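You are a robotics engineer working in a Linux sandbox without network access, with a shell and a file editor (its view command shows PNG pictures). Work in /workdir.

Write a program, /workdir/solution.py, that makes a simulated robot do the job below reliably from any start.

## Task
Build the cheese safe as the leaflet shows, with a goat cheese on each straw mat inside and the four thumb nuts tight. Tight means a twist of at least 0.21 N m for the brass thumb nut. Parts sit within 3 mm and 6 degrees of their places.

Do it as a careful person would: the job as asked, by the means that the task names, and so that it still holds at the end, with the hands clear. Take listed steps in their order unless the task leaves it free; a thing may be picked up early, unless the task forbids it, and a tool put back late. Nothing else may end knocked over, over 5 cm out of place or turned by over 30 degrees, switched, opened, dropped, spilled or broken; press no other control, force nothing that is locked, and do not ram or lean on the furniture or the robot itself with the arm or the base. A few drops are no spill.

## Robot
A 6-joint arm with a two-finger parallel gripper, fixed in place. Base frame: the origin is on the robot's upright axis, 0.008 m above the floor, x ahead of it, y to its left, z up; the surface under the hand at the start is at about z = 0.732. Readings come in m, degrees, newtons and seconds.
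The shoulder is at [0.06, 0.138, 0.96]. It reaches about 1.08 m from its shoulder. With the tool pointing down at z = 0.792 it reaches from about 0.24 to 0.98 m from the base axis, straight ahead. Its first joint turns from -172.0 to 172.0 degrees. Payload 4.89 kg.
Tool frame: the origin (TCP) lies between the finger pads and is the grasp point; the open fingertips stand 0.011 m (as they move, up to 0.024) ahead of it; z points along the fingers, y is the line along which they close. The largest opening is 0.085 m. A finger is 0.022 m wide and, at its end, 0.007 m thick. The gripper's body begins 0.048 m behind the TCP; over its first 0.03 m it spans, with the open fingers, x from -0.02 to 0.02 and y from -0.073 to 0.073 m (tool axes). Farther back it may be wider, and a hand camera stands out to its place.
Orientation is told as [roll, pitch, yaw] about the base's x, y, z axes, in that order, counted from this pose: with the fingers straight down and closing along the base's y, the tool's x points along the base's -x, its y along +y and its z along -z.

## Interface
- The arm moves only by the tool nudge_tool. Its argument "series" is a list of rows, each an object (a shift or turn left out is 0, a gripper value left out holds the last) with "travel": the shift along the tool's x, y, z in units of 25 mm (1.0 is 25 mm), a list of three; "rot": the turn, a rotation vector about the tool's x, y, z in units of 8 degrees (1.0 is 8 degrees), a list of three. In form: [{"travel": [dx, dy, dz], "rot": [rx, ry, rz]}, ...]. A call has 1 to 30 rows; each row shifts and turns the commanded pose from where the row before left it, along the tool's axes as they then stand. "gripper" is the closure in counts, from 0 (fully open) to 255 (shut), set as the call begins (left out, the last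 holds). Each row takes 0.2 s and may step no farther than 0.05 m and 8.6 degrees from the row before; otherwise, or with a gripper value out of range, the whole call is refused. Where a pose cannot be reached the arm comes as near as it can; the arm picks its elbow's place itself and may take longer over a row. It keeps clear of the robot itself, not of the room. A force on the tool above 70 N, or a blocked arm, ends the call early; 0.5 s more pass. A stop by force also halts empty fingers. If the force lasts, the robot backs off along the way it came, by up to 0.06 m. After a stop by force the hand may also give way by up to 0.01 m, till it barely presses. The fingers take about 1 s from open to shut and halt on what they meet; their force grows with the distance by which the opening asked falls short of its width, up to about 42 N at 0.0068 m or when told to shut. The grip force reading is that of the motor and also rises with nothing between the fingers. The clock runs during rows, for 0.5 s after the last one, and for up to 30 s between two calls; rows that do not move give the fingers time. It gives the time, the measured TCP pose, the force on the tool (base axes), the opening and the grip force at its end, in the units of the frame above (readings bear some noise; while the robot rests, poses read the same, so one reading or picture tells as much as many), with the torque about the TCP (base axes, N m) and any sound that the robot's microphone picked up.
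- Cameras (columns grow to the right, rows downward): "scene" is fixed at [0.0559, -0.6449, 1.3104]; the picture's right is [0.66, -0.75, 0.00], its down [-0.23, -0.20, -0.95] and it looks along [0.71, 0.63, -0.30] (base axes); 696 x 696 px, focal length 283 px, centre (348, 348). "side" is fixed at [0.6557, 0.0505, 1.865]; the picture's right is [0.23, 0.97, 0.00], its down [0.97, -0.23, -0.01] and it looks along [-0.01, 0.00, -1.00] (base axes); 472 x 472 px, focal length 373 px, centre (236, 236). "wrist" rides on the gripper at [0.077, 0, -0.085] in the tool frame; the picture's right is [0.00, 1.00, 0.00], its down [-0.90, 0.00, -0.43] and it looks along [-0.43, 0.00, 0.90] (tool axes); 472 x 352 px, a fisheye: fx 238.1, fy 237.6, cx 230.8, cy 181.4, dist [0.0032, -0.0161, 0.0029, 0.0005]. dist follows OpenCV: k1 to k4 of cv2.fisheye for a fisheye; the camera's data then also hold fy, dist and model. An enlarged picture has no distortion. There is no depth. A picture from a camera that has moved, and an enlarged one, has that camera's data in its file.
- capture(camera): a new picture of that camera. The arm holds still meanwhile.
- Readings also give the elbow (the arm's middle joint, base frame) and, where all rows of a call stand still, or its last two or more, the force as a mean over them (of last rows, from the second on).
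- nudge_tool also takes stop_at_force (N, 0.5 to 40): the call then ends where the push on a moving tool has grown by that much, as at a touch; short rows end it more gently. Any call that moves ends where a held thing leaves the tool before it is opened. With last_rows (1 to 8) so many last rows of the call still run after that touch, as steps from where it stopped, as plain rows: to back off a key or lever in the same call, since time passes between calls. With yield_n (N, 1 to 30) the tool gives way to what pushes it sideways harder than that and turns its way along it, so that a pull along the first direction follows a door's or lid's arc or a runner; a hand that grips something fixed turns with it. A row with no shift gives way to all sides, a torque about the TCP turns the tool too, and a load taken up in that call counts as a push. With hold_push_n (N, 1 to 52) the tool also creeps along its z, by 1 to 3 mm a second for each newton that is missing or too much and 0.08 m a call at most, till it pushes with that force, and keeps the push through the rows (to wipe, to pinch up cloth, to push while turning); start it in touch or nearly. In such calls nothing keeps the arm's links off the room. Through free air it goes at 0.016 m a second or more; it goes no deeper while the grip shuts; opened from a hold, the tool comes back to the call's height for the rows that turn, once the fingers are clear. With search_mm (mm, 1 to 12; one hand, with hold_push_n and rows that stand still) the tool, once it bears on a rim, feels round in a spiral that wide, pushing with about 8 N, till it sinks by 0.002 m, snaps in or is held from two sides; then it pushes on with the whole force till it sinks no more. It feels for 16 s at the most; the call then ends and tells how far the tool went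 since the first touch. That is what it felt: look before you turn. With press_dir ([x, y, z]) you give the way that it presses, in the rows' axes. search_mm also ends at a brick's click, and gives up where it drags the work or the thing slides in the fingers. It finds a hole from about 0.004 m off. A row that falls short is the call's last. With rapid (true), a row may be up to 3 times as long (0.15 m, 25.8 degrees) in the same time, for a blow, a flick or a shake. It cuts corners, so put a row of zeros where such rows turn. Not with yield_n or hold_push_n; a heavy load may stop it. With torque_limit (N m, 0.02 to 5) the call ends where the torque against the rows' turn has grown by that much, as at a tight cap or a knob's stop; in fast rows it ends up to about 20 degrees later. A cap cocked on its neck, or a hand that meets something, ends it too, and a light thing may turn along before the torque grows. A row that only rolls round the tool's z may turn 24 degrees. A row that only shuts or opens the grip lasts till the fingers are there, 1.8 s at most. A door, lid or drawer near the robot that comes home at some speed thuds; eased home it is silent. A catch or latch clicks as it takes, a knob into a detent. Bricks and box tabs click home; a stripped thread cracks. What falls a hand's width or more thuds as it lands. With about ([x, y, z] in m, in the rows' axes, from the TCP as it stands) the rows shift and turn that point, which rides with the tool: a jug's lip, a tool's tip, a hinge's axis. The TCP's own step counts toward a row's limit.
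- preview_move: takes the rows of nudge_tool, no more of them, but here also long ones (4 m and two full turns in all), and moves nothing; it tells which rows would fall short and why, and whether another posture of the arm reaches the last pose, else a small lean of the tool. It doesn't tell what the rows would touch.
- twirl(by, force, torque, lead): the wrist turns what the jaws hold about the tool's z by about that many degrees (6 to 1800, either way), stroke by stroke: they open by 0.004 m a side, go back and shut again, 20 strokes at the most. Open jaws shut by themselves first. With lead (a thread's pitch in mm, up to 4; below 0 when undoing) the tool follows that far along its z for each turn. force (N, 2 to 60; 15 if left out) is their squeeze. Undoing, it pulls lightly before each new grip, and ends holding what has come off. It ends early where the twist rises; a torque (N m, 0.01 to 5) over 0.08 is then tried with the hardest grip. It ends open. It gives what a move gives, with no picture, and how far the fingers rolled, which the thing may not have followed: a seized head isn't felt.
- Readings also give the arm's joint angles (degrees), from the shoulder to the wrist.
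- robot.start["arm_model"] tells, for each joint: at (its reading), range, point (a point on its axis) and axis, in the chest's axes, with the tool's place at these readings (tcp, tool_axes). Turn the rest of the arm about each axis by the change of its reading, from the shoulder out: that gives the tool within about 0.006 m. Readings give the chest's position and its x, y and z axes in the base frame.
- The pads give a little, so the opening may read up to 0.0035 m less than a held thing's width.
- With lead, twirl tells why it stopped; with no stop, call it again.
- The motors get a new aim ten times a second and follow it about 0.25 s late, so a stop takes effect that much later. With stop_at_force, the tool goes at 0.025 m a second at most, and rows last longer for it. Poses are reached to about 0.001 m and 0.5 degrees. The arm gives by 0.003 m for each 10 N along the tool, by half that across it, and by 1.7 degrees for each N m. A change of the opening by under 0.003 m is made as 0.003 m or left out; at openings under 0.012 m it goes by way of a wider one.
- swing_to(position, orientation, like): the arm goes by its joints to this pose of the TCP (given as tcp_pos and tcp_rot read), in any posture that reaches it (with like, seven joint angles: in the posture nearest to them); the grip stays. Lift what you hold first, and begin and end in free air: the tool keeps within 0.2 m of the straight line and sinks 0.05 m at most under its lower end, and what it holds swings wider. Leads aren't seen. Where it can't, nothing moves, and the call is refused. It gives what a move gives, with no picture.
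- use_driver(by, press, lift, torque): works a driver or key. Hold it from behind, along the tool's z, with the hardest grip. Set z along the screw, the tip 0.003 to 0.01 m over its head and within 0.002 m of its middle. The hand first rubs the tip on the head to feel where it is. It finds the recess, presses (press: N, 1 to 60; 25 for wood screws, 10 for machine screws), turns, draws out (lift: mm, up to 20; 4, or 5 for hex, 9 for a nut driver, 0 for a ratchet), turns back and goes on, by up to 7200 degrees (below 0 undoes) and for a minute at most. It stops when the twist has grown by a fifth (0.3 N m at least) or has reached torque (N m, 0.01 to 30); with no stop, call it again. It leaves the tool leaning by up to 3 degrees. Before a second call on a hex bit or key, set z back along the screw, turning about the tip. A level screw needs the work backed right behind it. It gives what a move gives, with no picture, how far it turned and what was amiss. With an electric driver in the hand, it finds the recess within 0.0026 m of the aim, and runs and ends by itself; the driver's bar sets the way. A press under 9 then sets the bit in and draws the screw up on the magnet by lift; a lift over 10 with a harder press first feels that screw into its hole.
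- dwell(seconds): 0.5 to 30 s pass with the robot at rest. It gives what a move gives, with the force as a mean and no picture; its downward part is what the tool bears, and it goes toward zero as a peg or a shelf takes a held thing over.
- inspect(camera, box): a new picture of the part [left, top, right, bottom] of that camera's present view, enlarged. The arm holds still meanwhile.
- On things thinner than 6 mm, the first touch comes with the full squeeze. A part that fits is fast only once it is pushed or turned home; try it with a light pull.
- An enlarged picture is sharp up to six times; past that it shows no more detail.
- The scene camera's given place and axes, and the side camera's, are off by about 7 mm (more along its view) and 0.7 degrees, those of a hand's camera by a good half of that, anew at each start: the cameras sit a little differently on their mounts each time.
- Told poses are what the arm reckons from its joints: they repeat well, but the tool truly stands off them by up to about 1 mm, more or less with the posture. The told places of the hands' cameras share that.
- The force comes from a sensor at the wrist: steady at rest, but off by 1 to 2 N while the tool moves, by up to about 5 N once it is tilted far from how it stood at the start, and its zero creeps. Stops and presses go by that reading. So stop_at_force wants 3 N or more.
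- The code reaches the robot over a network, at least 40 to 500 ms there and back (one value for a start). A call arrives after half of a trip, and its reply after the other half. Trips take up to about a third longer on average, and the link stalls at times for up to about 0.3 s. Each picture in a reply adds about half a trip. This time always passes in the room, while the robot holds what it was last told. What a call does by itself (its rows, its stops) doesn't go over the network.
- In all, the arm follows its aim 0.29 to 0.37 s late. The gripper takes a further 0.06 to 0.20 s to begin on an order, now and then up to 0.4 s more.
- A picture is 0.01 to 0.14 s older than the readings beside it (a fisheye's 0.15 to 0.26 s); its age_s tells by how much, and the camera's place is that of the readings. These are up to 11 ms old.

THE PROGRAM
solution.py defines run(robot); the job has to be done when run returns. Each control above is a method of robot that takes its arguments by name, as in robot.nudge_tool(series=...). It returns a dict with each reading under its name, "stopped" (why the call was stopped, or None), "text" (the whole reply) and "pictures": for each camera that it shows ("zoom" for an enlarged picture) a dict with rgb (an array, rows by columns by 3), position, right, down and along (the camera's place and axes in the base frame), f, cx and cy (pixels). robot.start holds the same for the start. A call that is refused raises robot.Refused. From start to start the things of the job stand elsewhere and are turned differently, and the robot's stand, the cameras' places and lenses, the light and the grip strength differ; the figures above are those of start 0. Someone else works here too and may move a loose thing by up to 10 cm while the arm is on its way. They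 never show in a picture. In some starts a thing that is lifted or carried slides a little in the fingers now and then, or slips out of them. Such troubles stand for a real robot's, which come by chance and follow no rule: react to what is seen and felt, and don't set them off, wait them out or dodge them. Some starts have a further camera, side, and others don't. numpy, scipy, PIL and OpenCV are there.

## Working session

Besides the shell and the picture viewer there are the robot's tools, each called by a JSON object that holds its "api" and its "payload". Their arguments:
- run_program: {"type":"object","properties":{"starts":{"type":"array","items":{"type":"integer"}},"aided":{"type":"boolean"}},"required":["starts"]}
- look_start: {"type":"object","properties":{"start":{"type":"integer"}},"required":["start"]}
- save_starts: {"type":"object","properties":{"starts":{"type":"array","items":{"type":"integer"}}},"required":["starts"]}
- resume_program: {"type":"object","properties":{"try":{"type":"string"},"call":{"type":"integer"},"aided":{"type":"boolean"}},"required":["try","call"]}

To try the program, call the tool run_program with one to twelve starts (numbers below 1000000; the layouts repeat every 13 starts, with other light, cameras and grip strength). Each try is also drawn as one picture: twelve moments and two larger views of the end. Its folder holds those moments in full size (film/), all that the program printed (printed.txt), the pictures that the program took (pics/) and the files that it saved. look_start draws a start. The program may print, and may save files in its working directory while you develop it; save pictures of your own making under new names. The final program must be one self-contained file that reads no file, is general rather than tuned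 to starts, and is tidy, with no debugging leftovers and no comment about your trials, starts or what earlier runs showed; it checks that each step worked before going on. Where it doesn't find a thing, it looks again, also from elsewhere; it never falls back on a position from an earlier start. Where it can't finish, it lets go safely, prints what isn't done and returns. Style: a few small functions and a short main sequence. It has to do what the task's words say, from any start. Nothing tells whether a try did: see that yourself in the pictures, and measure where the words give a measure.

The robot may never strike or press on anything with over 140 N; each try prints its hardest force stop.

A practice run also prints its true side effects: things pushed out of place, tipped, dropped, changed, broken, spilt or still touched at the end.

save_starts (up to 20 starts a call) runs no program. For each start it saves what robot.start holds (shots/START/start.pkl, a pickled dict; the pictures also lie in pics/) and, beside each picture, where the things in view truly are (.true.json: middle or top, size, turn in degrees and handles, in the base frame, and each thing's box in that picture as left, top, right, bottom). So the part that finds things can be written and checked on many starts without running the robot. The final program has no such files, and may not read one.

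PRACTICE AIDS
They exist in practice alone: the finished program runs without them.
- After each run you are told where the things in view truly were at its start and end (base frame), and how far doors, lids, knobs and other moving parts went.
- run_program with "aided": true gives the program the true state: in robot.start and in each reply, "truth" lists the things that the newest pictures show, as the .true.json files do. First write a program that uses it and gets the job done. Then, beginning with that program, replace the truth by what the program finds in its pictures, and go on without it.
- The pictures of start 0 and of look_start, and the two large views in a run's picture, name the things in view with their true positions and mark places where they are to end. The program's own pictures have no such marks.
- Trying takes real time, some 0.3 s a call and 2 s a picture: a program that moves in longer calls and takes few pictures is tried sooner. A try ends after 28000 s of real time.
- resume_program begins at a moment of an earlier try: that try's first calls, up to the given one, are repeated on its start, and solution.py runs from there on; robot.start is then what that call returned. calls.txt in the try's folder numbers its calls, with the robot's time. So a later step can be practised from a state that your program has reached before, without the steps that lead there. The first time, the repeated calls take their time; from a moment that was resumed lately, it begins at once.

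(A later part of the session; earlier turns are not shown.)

```bash
cd /workdir && cat src/c_camera.py src/d_spot.py
```

```text
# ---------------------------------------------------------------- the camera

class View:
    """One enlarged picture, with the hand as it stood."""

    def __init__(self, picture, mount, tool, opening):
        self.rgb = picture["rgb"].astype(np.float32)
        self.focal = picture["f"]
        self.centre = np.array([picture["cx"], picture["cy"]]) - 0.5
        self.told = camera_frame(picture)
        self.pose = self.told @ mount
        self.tool, self.opening = tool, opening
        self.clear = np.pad(np.ones(np.array(self.rgb.shape[:2]) - 8, np.uint8), 4)

    def project(self, points):
        local = (points - self.pose[:3, 3]) @ self.pose[:3, :3]
        return self.focal * local[..., :2] / np.maximum(local[..., 2:], 1e-3) + self.centre

    def cover(self, corners):
        """Leaves out what a box hides."""
        hull = cv2.convexHull(self.project(corners).clip(-2e4, 2e4).astype(np.int32))
        cv2.polylines(cv2.fillConvexPoly(self.clear, hull, 0), [hull], True, 0, 16)

    def shows(self, points):
        """Which points lie in the picture and not behind the hand."""
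        pixels = self.project(points).clip(0, np.array(self.clear.shape[::-1]) - 1).astype(int)
        seen = self.clear[pixels[..., 1], pixels[..., 0]] > 0
        eye, local = apply(inv(self.tool), self.pose[:3, 3]), apply(inv(self.tool), points)
        tip, pad = fingertip(self.opening) + 0.001, self.opening / 2 + 0.001
        for x, inner, outer, end in ((0.011, pad, pad + 0.012, tip), (0.0, pad, pad + 0.012, tip),
                                     (-0.011, pad - 0.002, pad + 0.012, tip),
                                     (0.018, pad, 0.075, tip - 0.036), (0.03, 0.0, 0.075, -0.046)):
            share = (eye[0] - x) / np.maximum(eye[0] - local[..., 0], 1e-6)
            _, y, z = np.moveaxis(eye + share[..., None] * (local - eye), -1, 0)
            seen &= ~((share < 1) & (abs(y) >= inner) & (abs(y) < outer) & (z < end))
        return seen

    def sample(self, pixels):
        return cv2.remap(self.rgb, pixels.astype(np.float32), None, cv2.INTER_LINEAR,
                         borderMode=cv2.BORDER_REPLICATE)

    def edges_near(self, points, tangents, reach):
        """Seeks an edge across each tangent: gives its pixel, its normal and its strength."""
        pixels = self.project(points)
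        along = unit(self.project(points + 1e-4 * tangents) - pixels)
        normal = np.c_[-along[:, 1], along[:, 0]]
        steps = np.arange(-reach - 1, reach + 1.01, 0.5)
        lanes = pixels[:, None] + steps[:, None] * normal[:, None]
        profile = np.mean([self.sample(lanes + k * along[:, None]) for k in (-1.5, 0, 1.5)], 0)
        slope = 2 * norm(ndimage.gaussian_filter1d(profile, 1.6, 1, 1, mode="nearest"), axis=2)
        before, at, after = slope[:, :-2], slope[:, 1:-1], slope[:, 2:]
        peaks = at * ((at >= before) & (at > after))
        best = np.argmax(np.sqrt(peaks) * np.exp(-0.5 * (steps[1:-1] / reach) ** 2), axis=1)
        pick = np.arange(len(best)), best
        fine = 0.25 * (before - after)[pick] / np.minimum((before - 2 * at + after)[pick], -1e-6)
        offset = steps[best + 1] + np.clip(fine, -0.25, 0.25)
        return pixels + offset[:, None] * normal, normal, peaks[pick]


def fingertip(opening):
    """How far the fingertips stand ahead of the TCP."""
    return np.sqrt(0.0572 ** 2 - (opening / 2 - 0.006) ** 2) - 0.033


def camera_frame(picture):
    pose = frame(*picture["position"])
    axes = np.c_[picture["right"], picture["down"], picture["along"]]
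    pose[:3, :3] = Rotation.from_matrix(axes).as_matrix()
    return pose


class Camera:
    """The wrist camera, with the error of its mount and the length of a kit millimetre."""

    def __init__(self, arm):
        self.arm = arm
        self.lens = arm.robot.start["pictures"]["wrist"]
        self.on_tool = inv(arm.pose) @ camera_frame(self.lens)
        self.mount = np.eye(4)
        self.mm = 0.001

    def snap(self, point, radius):
        """An enlarged picture of a ball of space."""
        x, y, z = apply(inv(self.arm.pose @ self.on_tool @ self.mount), point)
        lens = self.lens
        middle = lens["f"] * np.arctan2(np.hypot(x, y), z) * unit(np.array([x, y]))
        size = np.array(lens["rgb"].shape[1::-1])
        middle = np.clip(middle + [lens["cx"], lens["cy"]], 0, size)
        half = max(35.0, lens["f"] * np.arctan(radius / norm([x, y, z])))
        box = np.clip([middle - half, middle + half], 0, size).astype(int).ravel().tolist()
        picture = self.arm.robot.inspect(camera="wrist", box=box)["pictures"]["zoom"]
        return View(picture, self.mount, self.arm.pose, self.arm.opening)

    def stance(self, point, distance, roll=0.0, ahead=5.0, aside=0.0, axis=-UP):
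        """A tool pose that shows a point so many degrees ahead of and beside the tool's axis."""
        ray = unit(np.array([-np.tan(np.radians(ahead)), np.tan(np.radians(aside)), 1.0]))
        back = self.on_tool[:3, 3] + distance * ray
        return within_reach(tool_pose(point, axis, roll) @ frame(*-back), np.asarray(point))

    def fit(self, views, outline, pose, spread, reach=4.0, axes=None):
        """Fits an outline to the views. Gives its pose and the share of it that lies on edges.

        spread tells how far off the pose may be along (mm) and about (degrees) the given
        axes, or its own.
        Seven more values free the kit's size (percent) and the camera's mount, which are kept.
        reach (mm) is how far from the outline edges are sought at first.
        """
        units = np.r_[[1e-3] * 3, [np.pi / 180] * 3, 0.01, [1e-3] * 3, [np.pi / 180] * 3]
        scale = np.diag(units)[:, :len(spread)] * spread
        values = np.zeros(len(spread))
        axes = pose if axes is None else axes
        local = inv(axes) @ pose

        def state(v):
            x = scale @ v
            return (axes @ twist(x[:3], x[3:6]) @ local, self.mm * (1 + x[6]),
                    self.mount @ twist(x[7:10], x[10:]))

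        for share in (1.0, 0.7, 0.5, 0.3, 0.15, 0.0, 0.0):
            states = [state(values + d) for d in np.r_[1e-3 * np.eye(len(values)), [0 * values]]]
            found = [edge_errors(view, outline, states, share * reach / 1000) for view in views]
            errors, slopes, strength, widths = (np.concatenate(part) for part in zip(*found))
            change = np.zeros(len(values))
            for _ in range(6):
                left = errors + slopes @ change
                weight = np.clip(strength / 12 - 0.2, 0, 1) / (widths ** 2 / 9 + left ** 2)
                weighted = slopes.T * weight
                change = -np.linalg.solve(weighted @ slopes + np.eye(len(values)),
                                          weighted @ errors + values)
            values += change
        pose, self.mm, self.mount = state(values)
        on_edge = (abs(left) < 0.6 * widths) & (strength > 3.5)
        return pose, on_edge.sum() / max(len(on_edge), 20)

    def best_fit(self, views, outline, guesses, *options):
        """Fits from one guess after another until the fit is good. Gives the best."""
        best = None, -1.0
        for guess in guesses:
            best = max(best, self.fit(views, outline, guess, *options), key=lambda fit: fit[1])
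            if best[1] > 0.82:
                break
        return best


def edge_errors(view, outline, states, reach):
    """How many pixels the outline is off the edges in the last state, and how that changes
    toward each other state; also the edges' strengths and the width that was searched."""
    pose, mm, mount = states[-1]
    view.pose = view.told @ mount
    edges = outline(apply(inv(pose), view.pose[:3, 3]) / mm)
    points = apply(pose, edges[:, :3] * mm)
    width = max(2.0, max(reach, 0.0005) * view.focal / gap(view.pose, pose))
    found, normal, strength = view.edges_near(points, edges[:, 3:] @ pose[:3, :3].T, width)
    errors = []
    for pose, mm, mount in states:
        view.pose = view.told @ mount
        errors.append(((view.project(apply(pose, edges[:, :3] * mm)) - found) * normal).sum(1))
    seen = view.shows(points)
    errors = np.array(errors)[:, seen]
    return errors[-1], (errors[:-1] - errors[-1]).T * 1e3, strength[seen], np.full(seen.sum(), width)


# ---------------------------------------------------------------- finding things in a picture

def slopes_from_above(view, points, tint):
    """Which way a view grows lighter in a tint, at each point of a level grid."""
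    shade = view.sample(view.project(points)) @ np.float32(tint)
    slope = np.dstack([ndimage.gaussian_filter(shade, 1.0, order) for order in ((0, 1), (1, 0))])
    return slope / (norm(slope, axis=2, keepdims=True) + 4) * view.shows(points)[..., None]


def stamp(edges, yaw):
    """The slopes that an outline (in pixels) makes when it is turned by so many degrees."""
    turn = frame(yaw=yaw)
    half = int(norm(edges[:, :2], axis=1).max()) + 2
    columns, rows, _ = np.rint(apply(turn, edges[:, :3]) + half).astype(int).T
    image = np.zeros((2 * half + 1, 2 * half + 1, 2), np.float32)
    np.add.at(image, (rows, columns), apply(turn, np.cross(UP, edges[:, 3:]))[:, :2] / len(edges))
    return image


def weakest_side(slopes, edges, pose):
    """How well the slopes agree with the worst of the four sides of an outline, up to 1."""
    columns, rows, _ = apply(pose, edges[:, :3]).T
    found = [ndimage.map_coordinates(slopes[..., k], [rows, columns], order=1) for k in (0, 1)]
    agreement = (pose[:2, :3] @ np.cross(UP, edges[:, 3:]).T * found).sum(0)
    weights = np.maximum(0, np.c_[edges[:, 3:5], -edges[:, 3:5]])
    return (agreement @ weights / weights.sum(0)).min()


def likenesses(view, kind, centre, radius, mm):
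    """Level poses round a centre at which a view looks like the top of a kind of part."""
    pixel = 1.0 + kind.size[1] // 50
    edges = kind.outline(1e3 * UP) / ([pixel] * 3 + [1] * 3)
    steps = np.arange(-radius, radius, pixel * mm)
    points = centre + np.dstack(np.meshgrid(steps, steps, [0.0]))
    slopes = slopes_from_above(view, points + np.median(edges[:, 2]) * pixel * mm * UP, kind.tint)
    yaws = np.arange(0, kind.symmetry, 260 * pixel / kind.size[0]) if kind.symmetry > 30 else [0]
    score, best = np.zeros((2, len(steps), len(steps)), np.float32)
    for yaw in yaws:
        fits = sum(cv2.filter2D(slopes[..., k], -1, stamp(edges, yaw)[..., k],
                                borderType=cv2.BORDER_CONSTANT) for k in (0, 1))
        best[fits > score] = yaw
        score = np.maximum(score, fits)
    for row, column in np.argwhere((score == ndimage.maximum_filter(score, 21)) & (score > 0.45)):
        yaw = best[row, column]
        likeness = weakest_side(slopes, edges, frame(column, row, yaw=yaw))
        if likeness > 0.45:
            yield frame(*points[row, column], yaw=yaw), likeness
```

```bash
cd /workdir && cat src/e_bench.py src/z_dev.py
```

```text
# ---------------------------------------------------------------- what stands where

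WORK_AREA = np.array([0.65, 0.15, 0.755])
SURVEY = (0.1, -0.3), (-0.15, -0.3), (-0.15, 0.0), (0.1, 0.0), (0.1, 0.3), (-0.15, 0.3)
ALL_ROUND = ((0, 0, 0, 0), (90, 18, 0, 0), (90, -18, 0, 0), (0, 0, 0.2, 0.5), (0, 0, 0.65, 0),
             (0, 0, 0.2, -0.5), (-90, -18, 0, 0), (-90, 18, 0, 0))

# How far off a pose may be before a fit, as Camera.fit takes it.
UNCALIBRATED = 8, 8, 15, 0.1, 0.1, 3, 5, 4, 4, 4, 0.5, 0.5, 0.5
SHIFTED = 4, 4, 0.01, 0.001, 0.001, 0.3
LEVEL = 4, 4, 1, 0.1, 0.1, 4
ANYHOW = 4, 4, 4, 4, 4, 4
IN_HAND = 0.15, 0.7, 3, 0.7, 4, 1


def same_spot(a, b):
    return a.kind is b.kind and norm(a.pose[:2, 3] - b.pose[:2, 3]) < 0.02


def lean_of(pose):
    return np.degrees(np.arccos(min(1.0, abs(pose[2, 2]))))


def level_motion(before, after):
    """The level shift and turn that take the places of some poses to those of others."""
    a, b = (np.array([complex(*pose[:2, 3]) for pose in poses]) for poses in (before, after))
    yaw = np.angle(np.vdot(a - a.mean(), b - b.mean()), deg=True)
    return frame(b.mean().real, b.mean().imag, yaw=yaw) @ frame(-a.mean().real, -a.mean().imag)


class Bench:
    """Looks at the table and keeps track of the base and of the loose and the fitted parts."""

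    def __init__(self, arm):
        self.arm, self.camera = arm, Camera(arm)
        self.base = frame(*WORK_AREA)
        self.loose = []
        self.done = []      # the seats that are filled
        self.held = None    # a Part, with its pose in the tool's frame

    def on_base(self, x, y, z, yaw=0.0):
        return self.base @ frame(*np.array([x, y, z]) * self.camera.mm, yaw=yaw)

    def table(self):
        return self.on_base(0, 0, -SLAB)[2, 3]

    def fitted(self):
        return [Part(seat.kind, self.on_base(*seat.place)) for seat in self.done]

    def obstacles(self):
        rods = [Part(ROD, self.on_base(*rod, ROD_TOP)) for rod in RODS]
        return self.loose + self.fitted() + rods + [Part(BASE, self.base)]

    def free_height(self):
        """The height from which the hand and its load pass over everything, even leaning."""
        load = self.held.corners(self.camera.mm) if self.held else np.array([[0, 0, 0.03]])
        hang = (load[:, 2] + 0.15 * norm(load[:, :2], axis=1)).max()
        return self.on_base(0, 0, ROD_TOP)[2, 3] + 0.02 + hang

    def travel(self, goal):
        self.arm.travel(goal, self.free_height())

    def hover(self, point, distance):
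        """Brings the camera as nearly above a point as the arm allows."""
        distance = max(distance, self.free_height() - self.camera.on_tool[2, 3] - point[2])
        now = np.clip(posture(self.arm.pose)[1], -150, 150)
        stances = {roll: self.camera.stance(point, distance, roll, ahead=0)
                   for roll in (now, 0, -90, 90, -150, 150)}
        self.travel(stances[min(stances, key=lambda r: lean_of(stances[r]) + abs(r - now) / 100)])

    def snap(self, point, radius):
        """A picture past what the hand holds."""
        view = self.camera.snap(point, radius)
        if self.held:
            view.cover(apply(self.arm.pose, self.held.corners(self.camera.mm)))
        return view

    def spot(self, view, kind, centre, radius):
        """The parts of a kind that a view shows with their tops at about the centre's height."""
        for guess, likeness in likenesses(view, kind, centre, radius, self.camera.mm):
            pose, quality = self.camera.fit([view], kind.outline, guess, LEVEL)
            LOG('   spot', kind.name, _f(pose), '%.2f %.2f' % (likeness, quality))
            if quality > 0.66 and likeness * quality > 0.48:
                yield Part(kind, pose)

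    def scan(self, point, radius, kinds):
        """Takes a picture and brings the list of the loose parts round a point up to date."""
        view = self.snap(point, radius)
        for kind in kinds:
            top = self.table() + (kind.floor + kind.size[2]) * self.camera.mm
            found = [part for part in self.spot(view, kind, np.r_[point[:2], top], 1.2 * radius)
                     if not any(same_spot(part, other) for other in self.fitted())]
            self.loose = found + [
                part for part in self.loose if part.kind is not kind or
                (norm(part.pose[:2, 3] - point[:2]) > 0.2 * radius
                 and not any(same_spot(part, other) for other in found))]

    def survey(self, kinds, spread=1.0, roll=0.0):
        for ahead, left in SURVEY:
            point = self.base[:3, 3] + [spread * ahead, spread * left, 0.0]
            self.travel(self.camera.stance(point, 0.42, roll, ahead=10))
            self.scan(point, 0.22, kinds)

    def find(self, kind):
        """A loose part of a kind, with a close view of it from above."""
        surveys = [(1.0, 0.0)]
        radius = 0.6 * kind.size[0] * self.camera.mm + 0.015
        for _ in range(12):
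            known = [part.pose[:3, 3] for part in self.loose if part.kind is kind]
            if known:
                point = min(known, key=norm)
                self.hover(point, 0.2 + radius)
                self.scan(point, 0.11 + radius / 2, {kind, POST})
                for part in self.loose:
                    if part.kind is kind and norm(part.pose[:3, 3] - point) < 0.015:
                        return part, self.snap(part.pose[:3, 3], radius)
            elif surveys:
                self.survey([kind], *surveys.pop(0))
        raise Trouble(f"no loose {kind.name} is to be seen")

    def find_base(self):
        """Finds roughly where the base is."""
        for ahead, left in ((0.0, 0.0),) + SURVEY:
            point = self.base[:3, 3] + [ahead, left, 0.0]
            self.travel(self.camera.stance(point, 0.5, ahead=0 if self.held else 12))
            view = self.snap(point, 0.4)
            guesses = [guess for size in (0.9, 0.95, 1.0, 1.05, 1.1)
                       for guess in likenesses(view, BASE, point, 0.45, size * self.camera.mm)]
            pose, likeness = max(guesses, key=lambda guess: guess[1], default=(None, 0.0))
            if likeness > 0.6:
                self.base = pose
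                return view
        raise Trouble("the base is not to be seen")

    def measure_base(self):
        """Views the base from all round, for its pose, the kit's size and the camera's mount."""
        for _ in range(3):
            self.find_base()
            middle, views = self.base[:3, 3], []
            out = unit((middle - SHOULDER) * [1, 1, 0])
            for roll, aside, lean_out, lean_left in ALL_ROUND:
                axis = unit(lean_out * out + lean_left * np.cross(UP, out) - UP)
                self.travel(self.camera.stance(middle, 0.29 / -axis[2], roll, 8, aside, axis))
                views.append(self.snap(middle + 0.03 * UP, 0.14))
            base = self.base
            for reach in (16, 4):
                base, quality = self.camera.fit(views, base_outline, base, UNCALIBRATED, reach)
            LOG('base', _f(base), quality, self.camera.mm, _f(self.camera.mount))
            if quality > 0.84:
                self.base = base
                return
            self.camera.mount, self.camera.mm = np.eye(4), 0.001
        raise Trouble("the base could not be measured")

    def sight(self, kind, guess):
        """Measures a part that should be at a pose, from straight above."""
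        radius = 0.6 * kind.size[0] * self.camera.mm + 0.015
        self.hover(guess[:3, 3], 0.1 + 1.5 * radius)
        reach = min(2.5, kind.size[0] / 6)
        shifts = sorted(product(0.0015 * reach * np.arange(-2, 3), repeat=2), key=norm)
        pose, quality = self.camera.best_fit([self.snap(guess[:3, 3], radius)], kind.outline,
                                    [guess @ frame(*shift) for shift in shifts], LEVEL, reach)
        LOG(' sight', kind.name, _f(inv(guess) @ pose), '%.2f' % quality, TRUE(kind, pose))
        return pose, quality

    def track_base(self, corners):
        """Brings the base's pose up to date by the tips of some of its rods."""
        for _ in range(3):
            tips = [self.on_base(*RODS[k], ROD_TOP) for k in corners]
            seen, qualities = zip(*[self.sight(ROD, tip) for tip in tips])
            if min(qualities) > 0.72:
                self.base = level_motion(tips, seen) @ self.base
                LOG(' track', _f(self.base))
                return
            before = self.base
            self.find_base()
            if before[:3, 0] @ self.base[:3, 0] < 0:
                self.base = self.base @ frame(yaw=180)
            self.base = self.sight(BASE, self.base)[0]
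        raise Trouble("the rods are not to be seen")

    def measure_held(self):
        """Measures how the held part sits in the fingers, in which it may have slid or swung."""
        kind, tool, corners = self.held.kind, self.arm.pose, self.held.corners(self.camera.mm)
        ends = corners[[np.argmax(corners @ [1, side, side]) for side in (1, -1)]]
        views = [self.camera.snap(point, 0.045)
                 for point in apply(tool, 0.7 * ends + 0.3 * corners.mean(0))]
        plumb = tool @ frame(pitch=np.degrees(np.arctan2(-tool[2, 0], -tool[2, 2])))
        slips = sorted(product((0, -5, 5), (0, 4, -4, 9, 14, 20), (0, -4, 4, -9, 9)),
                       key=lambda slip: abs(np.array(slip)) @ [5, 1, 1])
        guesses = [plumb @ frame(x / 1000, 0, z / 1000, pitch=pitch) @ inv(plumb) @ tool @ self.held.pose
                   for x, z, pitch in slips]
        pose, quality = self.camera.best_fit(views, kind.outline, guesses, IN_HAND, 3, plumb)
        LOG(' in hand', _f(inv(tool) @ pose @ inv(self.held.pose)), '%.2f' % quality)
        if quality < 0.6:
            raise Trouble(f"the {kind.name} is not seen in the hand")
        self.held.pose = inv(tool) @ pose




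import pickle as _pk, time as _time, traceback as _tb
_TN={'cheese':'round goat cheese','post':'grooved post','short panel':'short mesh panel','long panel':'long mesh panel','roof':'cheese safe roof','thumb nut':'brass thumb nut','base':'cheese safe base'}
_R=None;_L=None
def LOG(*a):
    print('%d/%.0f'%(_R.n,_R.t),*a,file=_L,flush=True)
def TRUE(kind,pose):
    T=[t for t in (_R.truth or []) if t['name']==_TN.get(kind.name)]
    if not T: return ''
    t=min(T,key=lambda t:norm(pose[:3,3]-t['centre']))
    return 'TRUE %s yaw %s tilt %s z %s'%(t['centre'],t['yaw'],t['tilt'],t['foot_top_z'])
def WHERE(bench,goal):
    arm=bench.arm;k=bench.held.kind;f=frame(z=-k.size[2]*bench.camera.mm)
    return '%s F%s M%s %s'%(_f(inv(goal@f)@arm.pose@bench.held.pose@f),np.round(arm.force@goal[:3,:3],1),np.round(arm.moment@goal[:3,:3],2),TRUE(k,arm.pose@bench.held.pose))
class _Rec:
    def __init__(s,robot):
        s._r=robot;s.start=robot.start;s.Refused=robot.Refused;s.log=[('start',{},s.strip(robot.start))];s.n=0;s.truth=robot.start.get('truth');s.t=0
    def strip(s,r):
        r=dict(r);r['pictures']={k:{a:b for a,b in v.items() if a!='rgb'} for k,v in r.get('pictures',{}).items()};return r
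    def __getattr__(s,name):
        def call(**kw):
            r=getattr(s._r,name)(**kw);s.n+=1
            s.log.append((name,kw,s.strip(r)));s.truth=r.get('truth');s.t=r.get('t',s.t)
            if name=='inspect': cv2.imwrite('z%03d.jpg'%s.n,r['pictures']['zoom']['rgb'][...,::-1],[cv2.IMWRITE_JPEG_QUALITY,96,cv2.IMWRITE_JPEG_SAMPLING_FACTOR,cv2.IMWRITE_JPEG_SAMPLING_FACTOR_444])
            extra=[l for l in r['text'].split('\n') if l.split(':')[0] not in('t','tcp_pos','tcp_rot','force','moment','grip_width','gripper_force','joint angles','elbow','chest position','chest axes') and 'of its own' not in l and 'mean' not in l[:30] and 'joints allow' not in l]
            if (extra or r['stopped']) and name!='twirl': LOG('      [%s]'%name,'STOP' if r['stopped'] else '',[e.replace("the force on the tool changed by as much as was asked; the commanded pose now lies on the row's line, as far along as the tool got",'force') for e in extra])
            return r
        return call
def _f(p):
    e=Rotation.from_matrix(p[:3,:3]).as_euler('xyz',degrees=True)
    return '(%.2f %.2f %.2f | %.2f %.2f %.2f)'%(*(p[:3,3]*1e3),*e)
_run=run
def run(robot):
    global _R,_L
    _R=_Rec(robot);_L=open('dev.txt','w')
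    try: _run(_R)
    except Exception: LOG(_tb.format_exc());raise
    finally: _pk.dump(_R.log,open('log.pkl','wb'))
import sys as _sys
_fit=Camera.fit;_FITS=[]
def _fit2(self,views,outline,pose,spread,reach=4.0,axes=None):
    out=_fit(self,views,outline,pose,spread,reach,axes)
    _R.log.append(('fit',dict(who=_sys._getframe(2 if _sys._getframe(1).f_code.co_name=='best_fit' else 1).f_code.co_name,n=_R.n,views=[(v.n,np.packbits(v.clear),v.tool,v.opening) for v in views],outline=getattr(outline,'__name__',None) or (outline.func.__name__,outline.args),pose=pose,spread=spread,reach=reach,axes=axes,out=out,mm=self.mm,mount=self.mount),{}))
    return out
Camera.fit=_fit2
_vi=View.__init__
def _vi2(self,*a):
    _vi(self,*a);self.n=_R.n
View.__init__=_vi2
```

```bash
cd /workdir && cat src/f_work.py
```

```text
# ---------------------------------------------------------------- choosing a grip

def hand_balls(opening):
    """Balls (centre, radius) that fill the fingers, knuckles, palm, body, cable box and camera."""
    tip, pad = 1000 * fingertip(opening), 500 * opening
    blocks = (((-7.5, -2.5, 2.5, 7.5), (pad + 3.5,), tip - np.arange(3.5, 40, 5), 3.7),
              ((-7, 7), (pad + 12,), (tip - 45,), 13), ((-7, 7), (33 + pad / 1.4,), (-72, -55), 14),
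              ((0,), (0, 22), (-68, -90), 22), ((0,), (0,), (-120, -150, -180), 42),
              ((-45,), (8,), (-93, -112), 16), ((58, 83), (0,), (-100,), 22))
    return np.array([(x, side * y, z, radius) for *grid, radius in blocks
                     for x, y, z in product(*grid) for side in (1, -1)]) / 1000


def awkwardness(bench, tool, lift, hand):
    """A cost that grows as the hand comes near to things or to the end of its roll."""
    if not (reachable(tool) and reachable(raised(tool, lift))):
        return np.inf
    centres = np.r_[apply(tool, hand[:, :3]), wrist_axes(tool[:3, 3], tool[:3, 2])[1]]
    radii = np.r_[hand[:, 3], [0.065] * 3]
    gaps = [thing.distance(centres, bench.camera.mm) for thing in bench.obstacles()]
    gaps = (np.r_[gaps, [centres[:, 2] - bench.table()]] - radii).min(1)
    crowding = (30 * np.exp(-gaps / 0.006) + 300 * (gaps < 0.0005)).sum()
    return crowding + (posture(tool)[1] / 100) ** 2


def twins(kind, pose):
    """The poses that a part can be turned to about its z without a change."""
    return [pose @ frame(yaw=turn) for turn in range(0, 360, kind.symmetry)]


def plan_grip(bench, part, seat, opening):
    """The tool's pose to take a part, and the part's pose in the tool once it is gripped."""
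    kind, mm, hand = part.kind, bench.camera.mm, hand_balls(opening)
    behind = fingertip(kind.width * mm) - 0.011
    lowest, best = np.inf, None
    for lean in sorted(range(-50, 51, 5), key=abs):
        for yaw in range(0, 360, 90 if kind is POST else kind.symmetry):
            if abs(lean) >= lowest:
                return best
            grip = (frame(yaw=yaw) @ FINGERS_DOWN
                    @ frame(kind.pinch[0] * mm, 0, -kind.pinch[1] * mm, pitch=lean) @ frame(z=-behind))
            foot = frame(z=-kind.size[2] * mm, yaw=yaw)
            to_seat = min(awkwardness(bench, goal @ grip, kind.entry * mm + 0.02, hand)
                          for goal in twins(kind, bench.on_base(*seat.place)))
            for rock in (0, -1.5, 1.5, -3, 3) if kind.floor else (0,):
                tool = part.pose @ foot @ frame(roll=rock) @ inv(foot) @ grip
                cost = abs(lean) + 4 * abs(rock) + to_seat + awkwardness(bench, tool, 0.03, hand)
                if cost < lowest:
                    lowest, best = cost, (tool, inv(grip))
                    LOG('   grip', lean, yaw, rock, '%.1f %.1f' % (cost, to_seat))
    if best is None:
        raise Trouble(f"the {kind.name} is out of reach")
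    return best


# ---------------------------------------------------------------- taking and seating parts

def levelled(pose):
    return frame(*pose[:3, 3], yaw=yaw_of(pose)) if lean_of(pose) < 5 else pose


def take(bench, seat):
    """Finds a part for a seat and grips it."""
    arm, camera, kind = bench.arm, bench.camera, seat.kind
    width = kind.width * camera.mm
    part, from_above = bench.find(kind)
    tool, in_hand = plan_grip(bench, part, seat, width + 0.014)
    arm.jaws(width + 0.014)
    bench.travel(within_reach(raised(tool, 0.04)))
    views = [from_above, bench.snap(part.pose[:3, 3], 0.6 * kind.size[0] * camera.mm + 0.015)]
    pose, quality = camera.fit(views, kind.outline, part.pose, ANYHOW if kind in PANELS else LEVEL)
    pose, still = camera.fit(views[1:], kind.outline, pose, SHIFTED, 2)
    LOG(' take', kind.name, _f(pose), _f(inv(part.pose) @ pose), '%.2f %.2f' % (quality, still), TRUE(kind, pose))
    if still < 0.55:
        raise Trouble(f"the {kind.name} has moved")
    tool = levelled(pose) @ inv(part.pose) @ tool
    arm.move(raised(tool, 0.03))
    free = arm.move(tool, step=0.005, stop_at_force=6)
    LOG(' down', free, _f(inv(tool) @ arm.pose), arm.force)
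    if not free and gap(arm.pose, tool) > 0.003:
        raise Trouble(f"the fingers met something beside the {kind.name}")
    arm.jaws(width - 0.0025 if kind is CHEESE else 0.0)
    LOG(' shut', arm.opening, width, arm.squeeze, arm.force)
    if abs(arm.opening - width) > 0.004:
        raise Trouble(f"the fingers missed the {kind.name}")
    bench.loose.remove(part)
    bench.held = Part(kind, frame(*(inv(arm.pose) @ tool)[:3, 3] * [1, 0, 1]) @ in_hand)
    arm.move(raised(arm.pose, 0.025), step=0.008)


def sight_seat(bench, seat):
    """Measures where a part has to go: a panel goes by the grooves as its posts really stand."""
    bench.track_base(seat.corners)
    goal, grooves = bench.on_base(*seat.place), []
    if seat.kind not in PANELS:
        return goal
    for corner in reversed(seat.corners):
        post, _ = bench.sight(POST, bench.on_base(*POST_SEATS[corner].place))
        both = apply(post, np.eye(3)[:2] * 10 * bench.camera.mm)
        grooves.append(min(apply(inv(goal), both), key=norm))
    (x, y, _), (dx, dy, _) = np.mean(grooves, 0), grooves[0] - grooves[1]
    LOG('  grooves %.2f %.2f %.2f span %.2f' % (x * 1e3, y * 1e3, np.degrees(dy / dx), dx / bench.camera.mm))
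    return goal @ frame(x, y, yaw=np.degrees(dy / dx))


def height_over(bench, goal):
    """How far the held part's foot is above where it would be at a pose."""
    foot = [0, 0, -bench.held.kind.size[2] * bench.camera.mm]
    return (apply(bench.arm.pose @ bench.held.pose, foot) - apply(goal, foot))[2]


def line_up(bench, goal, *heights):
    """Brings the held part's foot over its place, with a correction at each of some heights."""
    foot = bench.held.corners(bench.camera.mm)[1::2].mean(0)
    for height in heights:
        bench.arm.edge_toward(raised(goal, height) @ inv(bench.held.pose), foot)


def thread_on(bench, goal, height):
    """Lowers the held part over its rods to a height. Where it catches, it feels for the way."""
    arm = bench.arm
    for _ in range(5):
        arm.lower(height_over(bench, goal) - height, 0.002, 8)
        LOG('  lower', WHERE(bench, goal))
        if height_over(bench, goal) < max(height, 0) + 0.003:
            return
        down = (-UP @ arm.pose[:3, :3]).tolist()
        arm.note(arm.robot.nudge_tool(series=[{}], hold_push_n=8, search_mm=3, press_dir=down))
        LOG('  search', WHERE(bench, goal))
    raise Trouble(f"the {bench.held.kind.name} does not go over its rod")


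def seat_post(bench, goal):
    """Tips the post's foot inward to pass the brass angle, then outward against it."""
    arm = bench.arm
    thread_on(bench, goal, 0.012)
    upright, grip = arm.pose @ bench.held.pose, inv(bench.held.pose)
    for yaw in (0, 1.5, -1.5, 3, -3, 0):
        arm.move(upright @ frame(roll=0.75, pitch=-0.75, yaw=yaw) @ grip)
        LOG('  in', WHERE(bench, goal))
        arm.lower(height_over(bench, goal) + 0.004, 0.001, 9)
        LOG('  lower', WHERE(bench, goal))
        if height_over(bench, goal) < 0.003:
            standing = raised(arm.pose @ bench.held.pose, 0.001)
            arm.move(standing @ frame(roll=-1.5, pitch=1.5) @ grip)
            LOG('  out', WHERE(bench, goal))
            return
    raise Trouble("the post does not pass its brass angle")


def seat_panel(bench, goal):
    """Tries the panel lightly on the grooves, a little beside each time, and slides it down."""
    arm, entry = bench.arm, POST_HEIGHT * bench.camera.mm
    for attempt in range(1, 21):
        arm.lower(0.014, 0.0005, 3.5)
        LOG('  probe', attempt, WHERE(bench, goal))
        if height_over(bench, goal) < entry - 0.006:
            arm.lower(height_over(bench, goal) + 0.008, 0.002, 9)
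            LOG('  lower', WHERE(bench, goal))
            if height_over(bench, goal) < 0.008:
                return
        arm.move(raised(arm.pose, entry + 0.01 - height_over(bench, goal)), step=0.005)
        bench.measure_held()
        beside = apply(frame(yaw=137.5 * attempt), [0.0003 * np.sqrt(attempt), 0, 0])
        line_up(bench, goal @ frame(*beside), entry + 0.008, entry + 0.005)
    raise Trouble(f"the {bench.held.kind.name} does not go into its grooves")


def seat_part(bench, goal):
    """Carries the held part to its seat and lowers it until it rests there."""
    kind, entry = bench.held.kind, bench.held.kind.entry * bench.camera.mm
    hand, grip = hand_balls(bench.arm.opening + 0.01), inv(bench.held.pose)
    goal = min(twins(kind, goal), key=lambda pose: awkwardness(bench, pose @ grip, entry, hand))
    bench.travel(within_reach(raised(goal @ grip, entry + 0.02)))
    bench.measure_held()
    bench.arm.move(raised(goal, entry + 0.01) @ inv(bench.held.pose))
    line_up(bench, goal, entry + 0.008, entry + 0.005)
    LOG('  line', WHERE(bench, goal))
    if kind is POST:
        seat_post(bench, goal)
    elif kind in PANELS:
        seat_panel(bench, goal)
    else:
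        thread_on(bench, goal, -0.008)


def let_go(bench):
    arm = bench.arm
    arm.jaws(min(arm.opening + 0.012, MAX_OPENING))
    bench.held = None
    arm.move(within_reach(raised(arm.pose, 0.04)), step=0.01)


def check_seated(bench, seat):
    """Looks whether the part sits in its place. If not, it counts as loose again."""
    pose, quality = bench.sight(seat.kind, raised(bench.on_base(*seat.place), -0.009 if seat.kind is NUT else 0))
    bench.done.append(seat)


def tighten(bench):
    arm = bench.arm
    for _ in range(4):
        reply = arm.note(arm.robot.twirl(by=1800, force=15, torque=0.3, lead=1.0))
        LOG(' twirl', reply["text"].split('\n')[10:], _f(arm.pose), TRUE(NUT, arm.pose))
        if reply["stopped"]:
            break


def fit_part(bench, seat):
    for _ in range(5):
        try:
            goal = sight_seat(bench, seat)
            take(bench, seat)
            seat_part(bench, goal)
            if seat.kind is NUT:
                tighten(bench)
            let_go(bench)
            return check_seated(bench, seat)
        except Trouble as trouble:
            print(f"Trying again: {trouble}.")
            LOG('TROUBLE', trouble)
            if "no loose" in str(trouble):
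                raise
            if bench.held and not isinstance(trouble, Dropped):
                raise
            if isinstance(trouble, Dropped):
                LOG('DROP', seat.kind.name, _f(bench.arm.pose))
            let_go(bench)
    raise Trouble(f"a {seat.kind.name} could not be fitted")


def run(robot):
    bench = Bench(Arm(robot))
    try:
        bench.measure_base()
        bench.survey({seat.kind for seat in SEATS})
        for seat in SEATS:
            fit_part(bench, seat)
    except Trouble as trouble:
        print(f"Not finished: {trouble}.")
```

```bash
cd /workdir && cat off.py drops.py ovc.py show.sh src/x_drop.py ed.py; ls runs | tr '\n' ' '; ls runs/019_start3 | head -30; cat start0/pics/000_wrist.json
```

```text
import pickle,glob,json,sys,time
from PIL import Image
def load_src(*names):
    g={}
    exec(compile(''.join(open('/workdir/src/%s.py'%n).read() for n in names),'sol','exec'),globals())
def zooms(run):
    log=pickle.load(open(run+'/log.pkl','rb'));files=sorted(glob.glob(run+'/pics/*_zoom.png'),key=lambda f:int(f.split('/')[-1].split('_')[0]));out=[];k=0
    for n,(name,kw,r) in enumerate(log):
        if 'tcp_pos' in r: tool=frame(*r['tcp_pos'],*r['tcp_rot'])@FINGERS_DOWN;op=r['grip_width']
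        if name=='inspect':
            p=dict(r['pictures']['zoom']);p['rgb']=np.array(Image.open(files[k]).convert('RGB'));k+=1
            out.append((p,tool,op))
    return out
def truth(s): return json.load(open('/workdir/shots/%d/pics/000_side.true.json'%(s%13)))['things']
def _f(p):
    e=Rotation.from_matrix(p[:3,:3]).as_euler('xyz',degrees=True)
    return '(%.1f %.1f %.1f | %.1f %.1f %.1f)'%(*(p[:3,3]*1e3),*e)
TN={'cheese':'round goat cheese','post':'grooved post','short panel':'short mesh panel','long panel':'long mesh panel','roof':'cheese safe roof','thumb nut':'brass thumb nut','base':'cheese safe base'}
def fits(run):
    log=pickle.load(open(run+'/log.pkl','rb'));calls=[e for e in log if e[0]!='fit']
    return calls,[e[1] for e in log if e[0]=='fit']
def views_of(run,calls,F):
    V=[]
    for n,clear,tool,op in F['views']:
        p=dict(calls[n][2]['pictures']['zoom']);p['rgb']=np.array(Image.open(run+'/z%03d.jpg'%n).convert('RGB'))
        v=View(p,F['mount'],tool,op);v.clear=np.unpackbits(clear)[:v.clear.size].reshape(v.clear.shape);v.n=n;V.append(v)
    return V
def outline_of(F):
    o=F['outline'];return globals()[o] if isinstance(o,str) else partial(globals()[o[0]],*o[1])
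def cam_of(F):
    cam=Camera.__new__(Camera);cam.mm=F['mm'];cam.mount=F['mount'];return cam
def overlay(v,outline,pose,mm,k=1,label=''):
    e=outline(apply(inv(pose),v.pose[:3,3])/mm);P=apply(pose,e[:,:3]*mm);px=v.project(P)
    w=max(2,.0005*v.focal/gap(v.pose,pose));f,nr,st=v.edges_near(P,e[:,3:]@pose[:3,:3].T,w);ok=(abs(((px-f)*nr).sum(1))<.6*w)&(st>3.5);seen=v.shows(P)
    im=cv2.resize(v.rgb.astype(np.uint8),None,fx=k,fy=k,interpolation=cv2.INTER_CUBIC)
    for p,o,s in zip(px,ok,seen):
        if abs(p).max()<2000: cv2.circle(im,tuple(int(x) for x in np.rint(((p+.5)*k-.5)*16)),20,(0,0,255) if not s else (0,255,0) if o else (255,0,0),-1,cv2.LINE_AA,4)
    cv2.putText(im,'%d %s'%(v.n,label),(4,16),0,.55,(0,255,255),2)
    return im
def drop_cases(pattern):
    out=[]
    for run in sorted(glob.glob(pattern)):
        calls,FS=fits(run)
        for l in open(run+'/dev.txt'):
            if ' AROUND ' in l:
                n=int(l.split('/')[0]);w=l.split();tag=w[2].replace('_',' ');point=np.array(eval(l[l.index('['):l.index(']')+1]))
                base,mm,mount,known=pickle.loads(bytes.fromhex(w[-1]))
                ns=[k for k in range(n,0,-1) if calls[k][0]=='inspect'][:4][::-1]
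                T={}
                for k in ns:
                    for t in calls[k][2].get('truth') or []:
                        if t['name']==TN[tag]: T[tuple(t['centre'])]=t
                out.append(dict(run=run,n=n,tag=tag,point=point,base=base,mm=mm,mount=mount,known=known,ns=ns,calls=calls,truth=list(T.values())))
    return out
def case_views(c):
    V=[]
    for n in c['ns']:
        p=dict(c['calls'][n][2]['pictures']['zoom']);p['rgb']=np.array(Image.open(c['run']+'/z%03d.jpg'%n).convert('RGB'))
        r=c['calls'][n-1][2];v=View(p,c['mount'],frame(*r['tcp_pos'],*r['tcp_rot'])@FINGERS_DOWN,r['grip_width']);v.n=n;V.append(v)
    return V
# usage: ovc.py crop scale cols run:sel ...   (centre crops)
exec(open('off.py').read());load_src('a_arm','b_shapes','c_camera','d_spot')
from mont import mont
h,k,cols=int(sys.argv[1]),float(sys.argv[2]),int(sys.argv[3]);ims=[]
for a in sys.argv[4:]:
    r,sel=a.split(':');run='runs/'+r;calls,FS=fits(run);sel=sel.split(',')
    for F in FS:
        if F['who'] in sel or str(F['n']) in sel:
            for v in views_of(run,calls,F):
                im=overlay(v,outline_of(F),F['out'][0],F['mm'],k);H,W=im.shape[:2];im=im[max(0,H//2-h):H//2+h,max(0,W//2-h):W//2+h].copy()
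                cv2.putText(im,'%s %d %.2f'%(r[4:],v.n,F['out'][1]),(4,16),0,.5,(0,255,255),1);ims.append(im)
mont(ims[:24],'pics/m.png',cols,1)
#!/bin/bash
grep -v -e ' spot ' -e ' grip ' -e 'line [64]' -e ' down ' -e "row [0-9]*: force" runs/$1/dev.txt | sed 's/; the commanded pose is now the measured one//; s/ TRUE.*//' | cut -c1-${2:-220}
def practise_drop(bench, seat, rng):
    arm=bench.arm;kind=seat.kind
    take(bench, seat)
    entry=kind.entry*bench.camera.mm;hand, grip = hand_balls(arm.opening + 0.01), inv(bench.held.pose)
    goal = min(twins(kind, bench.on_base(*seat.place)), key=lambda pose: awkwardness(bench, pose @ grip, entry, hand))
    goal=within_reach(raised(goal @ grip, entry + 0.02));h=bench.free_height()
    way=[arm.pose]+[within_reach(raised(p, max(0.0, h - p[2, 3]))) for p in (arm.pose, goal)]
    rows=[row for a, b in zip(way, way[1:]) for row in rows_between(a, b, 0.04) + [{}]]
    k=int(rng.integers(1,min(len(rows)-2,25)))
    arm.note(arm.robot.nudge_tool(series=rows[:k]))
    arm.note(arm.robot.nudge_tool(series=rows[k:k+4],gripper=int(255*(1-(arm.opening+0.012)/MAX_OPENING))))
def around(bench,point,tag):
    for roll,aside in ((0,20),(0,-20),(90,20),(90,-20)):
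        bench.travel(bench.camera.stance(point,0.4,roll,10,aside));bench.snap(point,0.21)
    LOG('AROUND',tag,point.tolist(),_pk.dumps((bench.base,bench.camera.mm,bench.camera.mount,[(p.kind.name,p.pose) for p in bench.loose+bench.fitted()])).hex())
def run(robot):
    bench = Bench(Arm(robot));rng=np.random.default_rng(int(robot.start['pictures']['wrist']['rgb'].sum()))
    bench.measure_base()
    bench.survey({seat.kind for seat in SEATS})
    def drop(seat):
        try: practise_drop(bench,seat,rng)
        except Trouble as t: LOG('TROUBLE',t)
        point=np.r_[bench.arm.pose[:2,3],bench.table()];let_go(bench);around(bench,point,seat.kind.name.replace(' ','_'))
    try:
        for seat in SEATS[:5]: fit_part(bench, seat)
        if rng.random()<0.35: drop(SEATS[5])
        else: fit_part(bench,SEATS[5])
    except Trouble as t: LOG('TROUBLE',t);let_go(bench)
    for seat in SEATS[6:10]+SEATS[11:13]+SEATS[10:11]: drop(seat)
def sub(f,a,b):
    s=open('/workdir/src/'+f).read();assert a in s,(f,a);open('/workdir/src/'+f,'w').write(s.replace(a,b,1))
def between(f,a,b,new):
    s=open('/workdir/src/'+f).read();i=s.index(a);j=s.index(b,i+1) if b else len(s);open('/workdir/src/'+f,'w').write(s[:i]+new+s[j:])
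002_start0 003_start0 005_start0 005_start9 006_start9 007_start0 008_start0 009_start0 010_start0 010_start1 010_start11 010_start2 010_start5 010_start6 011_start1 011_start5 012_start1 013_start1 013_start5 014_start1 014_start3 014_start6 015_start0 015_start2 015_start3 015_start4 015_start7 015_start8 016_start0 017_start0 017_start1 017_start10 017_start3 017_start4 017_start5 017_start6 017_start8 018_start0 018_start10 018_start3 018_start4 018_start5 018_start8 019_start1 019_start11 019_start12 019_start2 019_start3 019_start6 019_start7 019_start9 calls.txt
dev.txt
film
film.png
log.pkl
pics
printed.txt
solution.py
z002.jpg
z004.jpg
z006.jpg
z008.jpg
z010.jpg
z012.jpg
z014.jpg
z016.jpg
z018.jpg
z020.jpg
z022.jpg
z024.jpg
z026.jpg
z028.jpg
z030.jpg
z032.jpg
z034.jpg
z036.jpg
z037.jpg
z040.jpg
z044.jpg
z046.jpg
{"position": [0.4666, 0.1309, 1.1434], "right": [0.0019, 1.0, -0.0004], "down": [0.9039, -0.0015, 0.4279], "along": [0.4279, -0.0012, -0.9039], "f": 238.1, "cx": 230.8, "cy": 181.4, "fy": 237.6, "dist": [0.0032, -0.0161, 0.0029, 0.0005], "model": "fisheye", "age_s": 0.249}
```

View /workdir/start0/pics/000_scene.png

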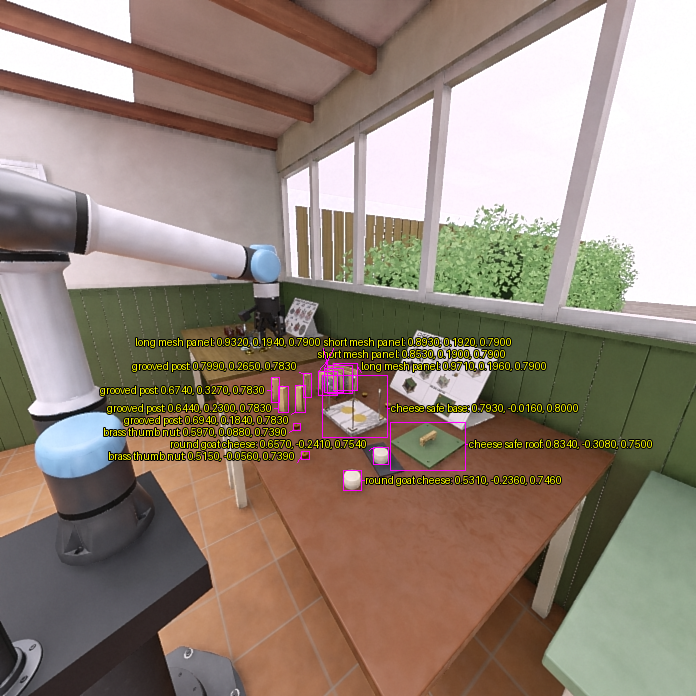

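View /workdir/start0/pics/000_side.png

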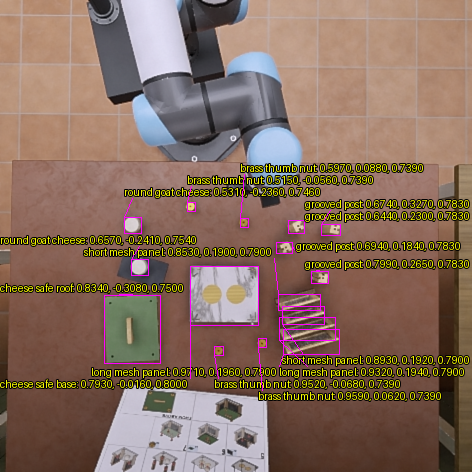

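```bash
cd /workdir && for r in runs/01[5789]_*; do echo "$r takes: $(grep ' take ' $r/dev.txt | awk '{print $3}' | sort | uniq -c | tr -s ' \n' ' ') drops: $(grep -c 'left the tool' $r/dev.txt) $(grep -h ' DROP ' $r/dev.txt | awk '{print $3}' | tr '\n' ' ')"; done; ./show.sh 019_start1 | grep -B32 -A2 'brass angle' | cut -c1-200
```

```text
runs/015_start0 takes:  2 cheese 4 post 1 short  drops: 0 
runs/015_start2 takes:  7 cheese  drops: 1 
runs/015_start3 takes:  2 cheese 4 post 2 short  drops: 0 
runs/015_start4 takes:  2 cheese 4 post 2 short  drops: 0 
runs/015_start7 takes:  2 cheese 2 long 4 post 1 roof 2 short 4 thumb  drops: 0 
runs/015_start8 takes:  2 cheese 4 post 1 short  drops: 0 
runs/017_start0 takes:  2 cheese 2 post  drops: 0 
runs/017_start1 takes:  3 cheese  drops: 2 cheese cheese 
runs/017_start10 takes:  2 cheese 4 post  drops: 0 
runs/017_start3 takes:  3 cheese 1 post  drops: 0 
runs/017_start4 takes:  2 cheese 1 post  drops: 0 
runs/017_start5 takes:  2 cheese 1 post  drops: 0 
runs/017_start6 takes:  2 cheese  drops: 1 cheese 
runs/017_start8 takes:  2 cheese 3 post  drops: 0 
runs/018_start0 takes:  2 cheese 2 long 4 post 1 roof 2 short 5 thumb  drops: 0 
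runs/018_start10 takes:  3 cheese 2 long 4 post 1 roof 2 short 6 thumb  drops: 2 thumb thumb 
runs/018_start3 takes:  2 cheese 4 post 1 short  drops: 0 
runs/018_start4 takes:  2 cheese 2 long 4 post 2 roof 2 short 4 thumb  drops: 1 roof 
runs/018_start5 takes:  2 cheese 2 long 5 post 1 roof 2 short 5 thumb  drops: 1 post 
runs/018_start8 takes:  2 cheese 4 post 1 short  drops: 0 
runs/019_start1 takes:  2 cheese 2 long 2 post 1 roof 2 short 2 thumb  drops: 0 
runs/019_start11 takes:  2 cheese 2 long 4 post 1 roof 2 short 2 thumb  drops: 0 
runs/019_start12 takes:  2 cheese 2 long 4 post 1 roof 2 short 2 thumb  drops: 1 
runs/019_start2 takes:  2 cheese 2 long 4 post 1 roof 2 short 2 thumb  drops: 0 
runs/019_start3 takes:  3 cheese 2 long 1 roof 2 short 2 thumb  drops: 2 cheese 
runs/019_start6 takes:  2 cheese 2 long 4 post 1 roof 2 short 2 thumb  drops: 1 
runs/019_start7 takes:  2 cheese 2 long 4 post 1 roof 1 short 2 thumb  drops: 0 
runs/019_start9 takes:  4 cheese 2 long 4 post 1 roof 1 short 2 thumb  drops: 0 
90/183  take post (496.32 200.70 853.38 | -0.00 0.03 -133.18) (-0.34 0.16 -0.14 | -0.00 0.03 0.13) 0.96 1.00
93/188  shut 0.0265 0.02623695410216046 25.7 [ 0.3 -0.4  0.6]
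97/194  in hand (0.00 -0.21 -0.13 | 0.22 -0.15 0.45) 0.88
100/198   line (0.37 -0.79 135.54 | -0.02 -0.15 -0.02) F[0.2 0.5 0.4] M[-0.07  0.02  0.  ]
103/213   lower (-0.16 -0.33 11.74 | -0.02 -0.15 -0.02) F[0.1 0.6 0.4] M[-0.07  0.01  0.01]
104/215   in (0.94 0.85 11.46 | 0.69 -0.74 -0.03) F[-0.9  0.9  0.1] M[-0.17  0.02  0.  ]
105/219   lower (0.87 0.70 -0.14 | 0.69 -0.64 -0.03) F[-0.6  1.2  1.2] M[-0.14  0.11  0.  ]
106/220   out (-0.45 -0.83 0.54 | -0.42 0.25 -0.12) F[ 2.3  3.  -0.4] M[ 0.18 -0.2  -0.05]
110/226  sight post (-0.33 -0.72 -0.10 | 0.00 0.00 -0.22) 1.00
112/229  sight rod (-0.33 0.14 -0.05 | -0.00 0.00 0.00) 1.00 
114/232  sight rod (-0.28 0.25 -0.48 | -0.00 0.00 0.00) 1.00 
114/232  track (675.73 96.44 760.99 | 0.13 0.18 77.04)
120/241  take post (546.34 347.07 853.47 | 0.03 -0.06 116.46) (0.12 0.10 0.24 | 0.03 -0.06 -0.00) 0.99 0.99
123/246  shut 0.026 0.02623695410216046 26.0 [0.6 0.4 0.7]
127/254  in hand (-0.25 -0.55 -0.61 | 0.21 0.01 0.31) 0.92
130/259   line (0.13 0.02 135.28 | -0.11 -0.22 0.15) F[0.4 0.3 0.2] M[-0.03  0.05  0.  ]
131/262   lower (0.36 0.12 117.18 | -0.11 -0.22 0.15) F[0.5 0.5 1. ] M[-0.05  0.08  0.  ]
132/274       [nudge_tool]  ['the tool went since the first touch: [0.0003, 0.0004, -0.0802]']
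132/274   search (-1.32 1.97 37.01 | 0.59 0.88 -0.24) F[ 0.4 -0.   0.4] M[-0.    0.1   0.01]
133/278   lower (-1.72 2.08 12.21 | 0.18 0.98 -0.25) F[ 1.4 -0.3  0.7] M[ 0.03 -0.05  0.01]
134/280   in (-0.62 3.25 12.11 | 0.89 0.39 -0.25) F[0.3 1.1 0.6] M[-0.22  0.02 -0.  ]
135/283   lower (-0.38 3.08 5.50 | 0.89 0.29 -0.25) F[ 0.2 -0.1  1. ] M[-0.02  0.01  0.01]
136/284   in (-0.35 3.14 12.20 | 0.88 0.28 1.25) F[ 0.6 -0.1 -0.2] M[-0.01  0.09  0.  ]
137/287   lower (-0.63 3.42 5.30 | 0.78 0.28 1.25) F[ 0.  -0.2  1.1] M[-0.06  0.03 -0.  ]
138/289   in (-0.25 3.54 12.20 | 1.09 -0.01 -1.45) F[ 0.5 -0.7 -0.1] M[-0.16  0.1  -0.  ]
139/292   lower (0.05 4.00 5.31 | 0.99 0.09 -1.55) F[0.9 0.3 1. ] M[-0.05  0.12  0.01]
140/293   in (-0.76 3.83 11.61 | 1.08 0.38 2.65) F[-0.5 -0.1  0.1] M[ 0.01 -0.16 -0.02]
141/296   lower (-0.60 3.67 5.41 | 1.08 0.38 2.65) F[ 0.7 -0.1  1.1] M[0.02 0.06 0.01]
142/297   in (-0.47 3.75 11.81 | 1.09 0.30 -3.35) F[ 1.  -0.1 -0.2] M[-0.04  0.   -0.  ]
143/300   lower (-0.22 3.62 5.11 | 1.09 0.30 -3.35) F[0.6 0.  1.1] M[-0.03  0.07  0.01]
144/302   in (0.01 3.64 12.70 | 0.89 -0.01 -0.25) F[0.5 0.2 0. ] M[-0.03  0.07 -0.01]
145/305   lower (-0.10 3.47 5.10 | 0.89 0.09 -0.25) F[0.7 0.3 1.3] M[-0.08  0.12  0.01]
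145/305 TROUBLE the post does not pass its brass angle
145/305 TROUBLE the post does not pass its brass angle
153/320  take short panel (824.17 336.18 860.06 | -0.31 0.13 51.15) (0.39 -0.17 -0.69 | -0.31 0.13 0.01) 0.99 1.00
156/326  shut 0.006 0.006054681715883184 24.5 [0.5 0.  0.6]
```

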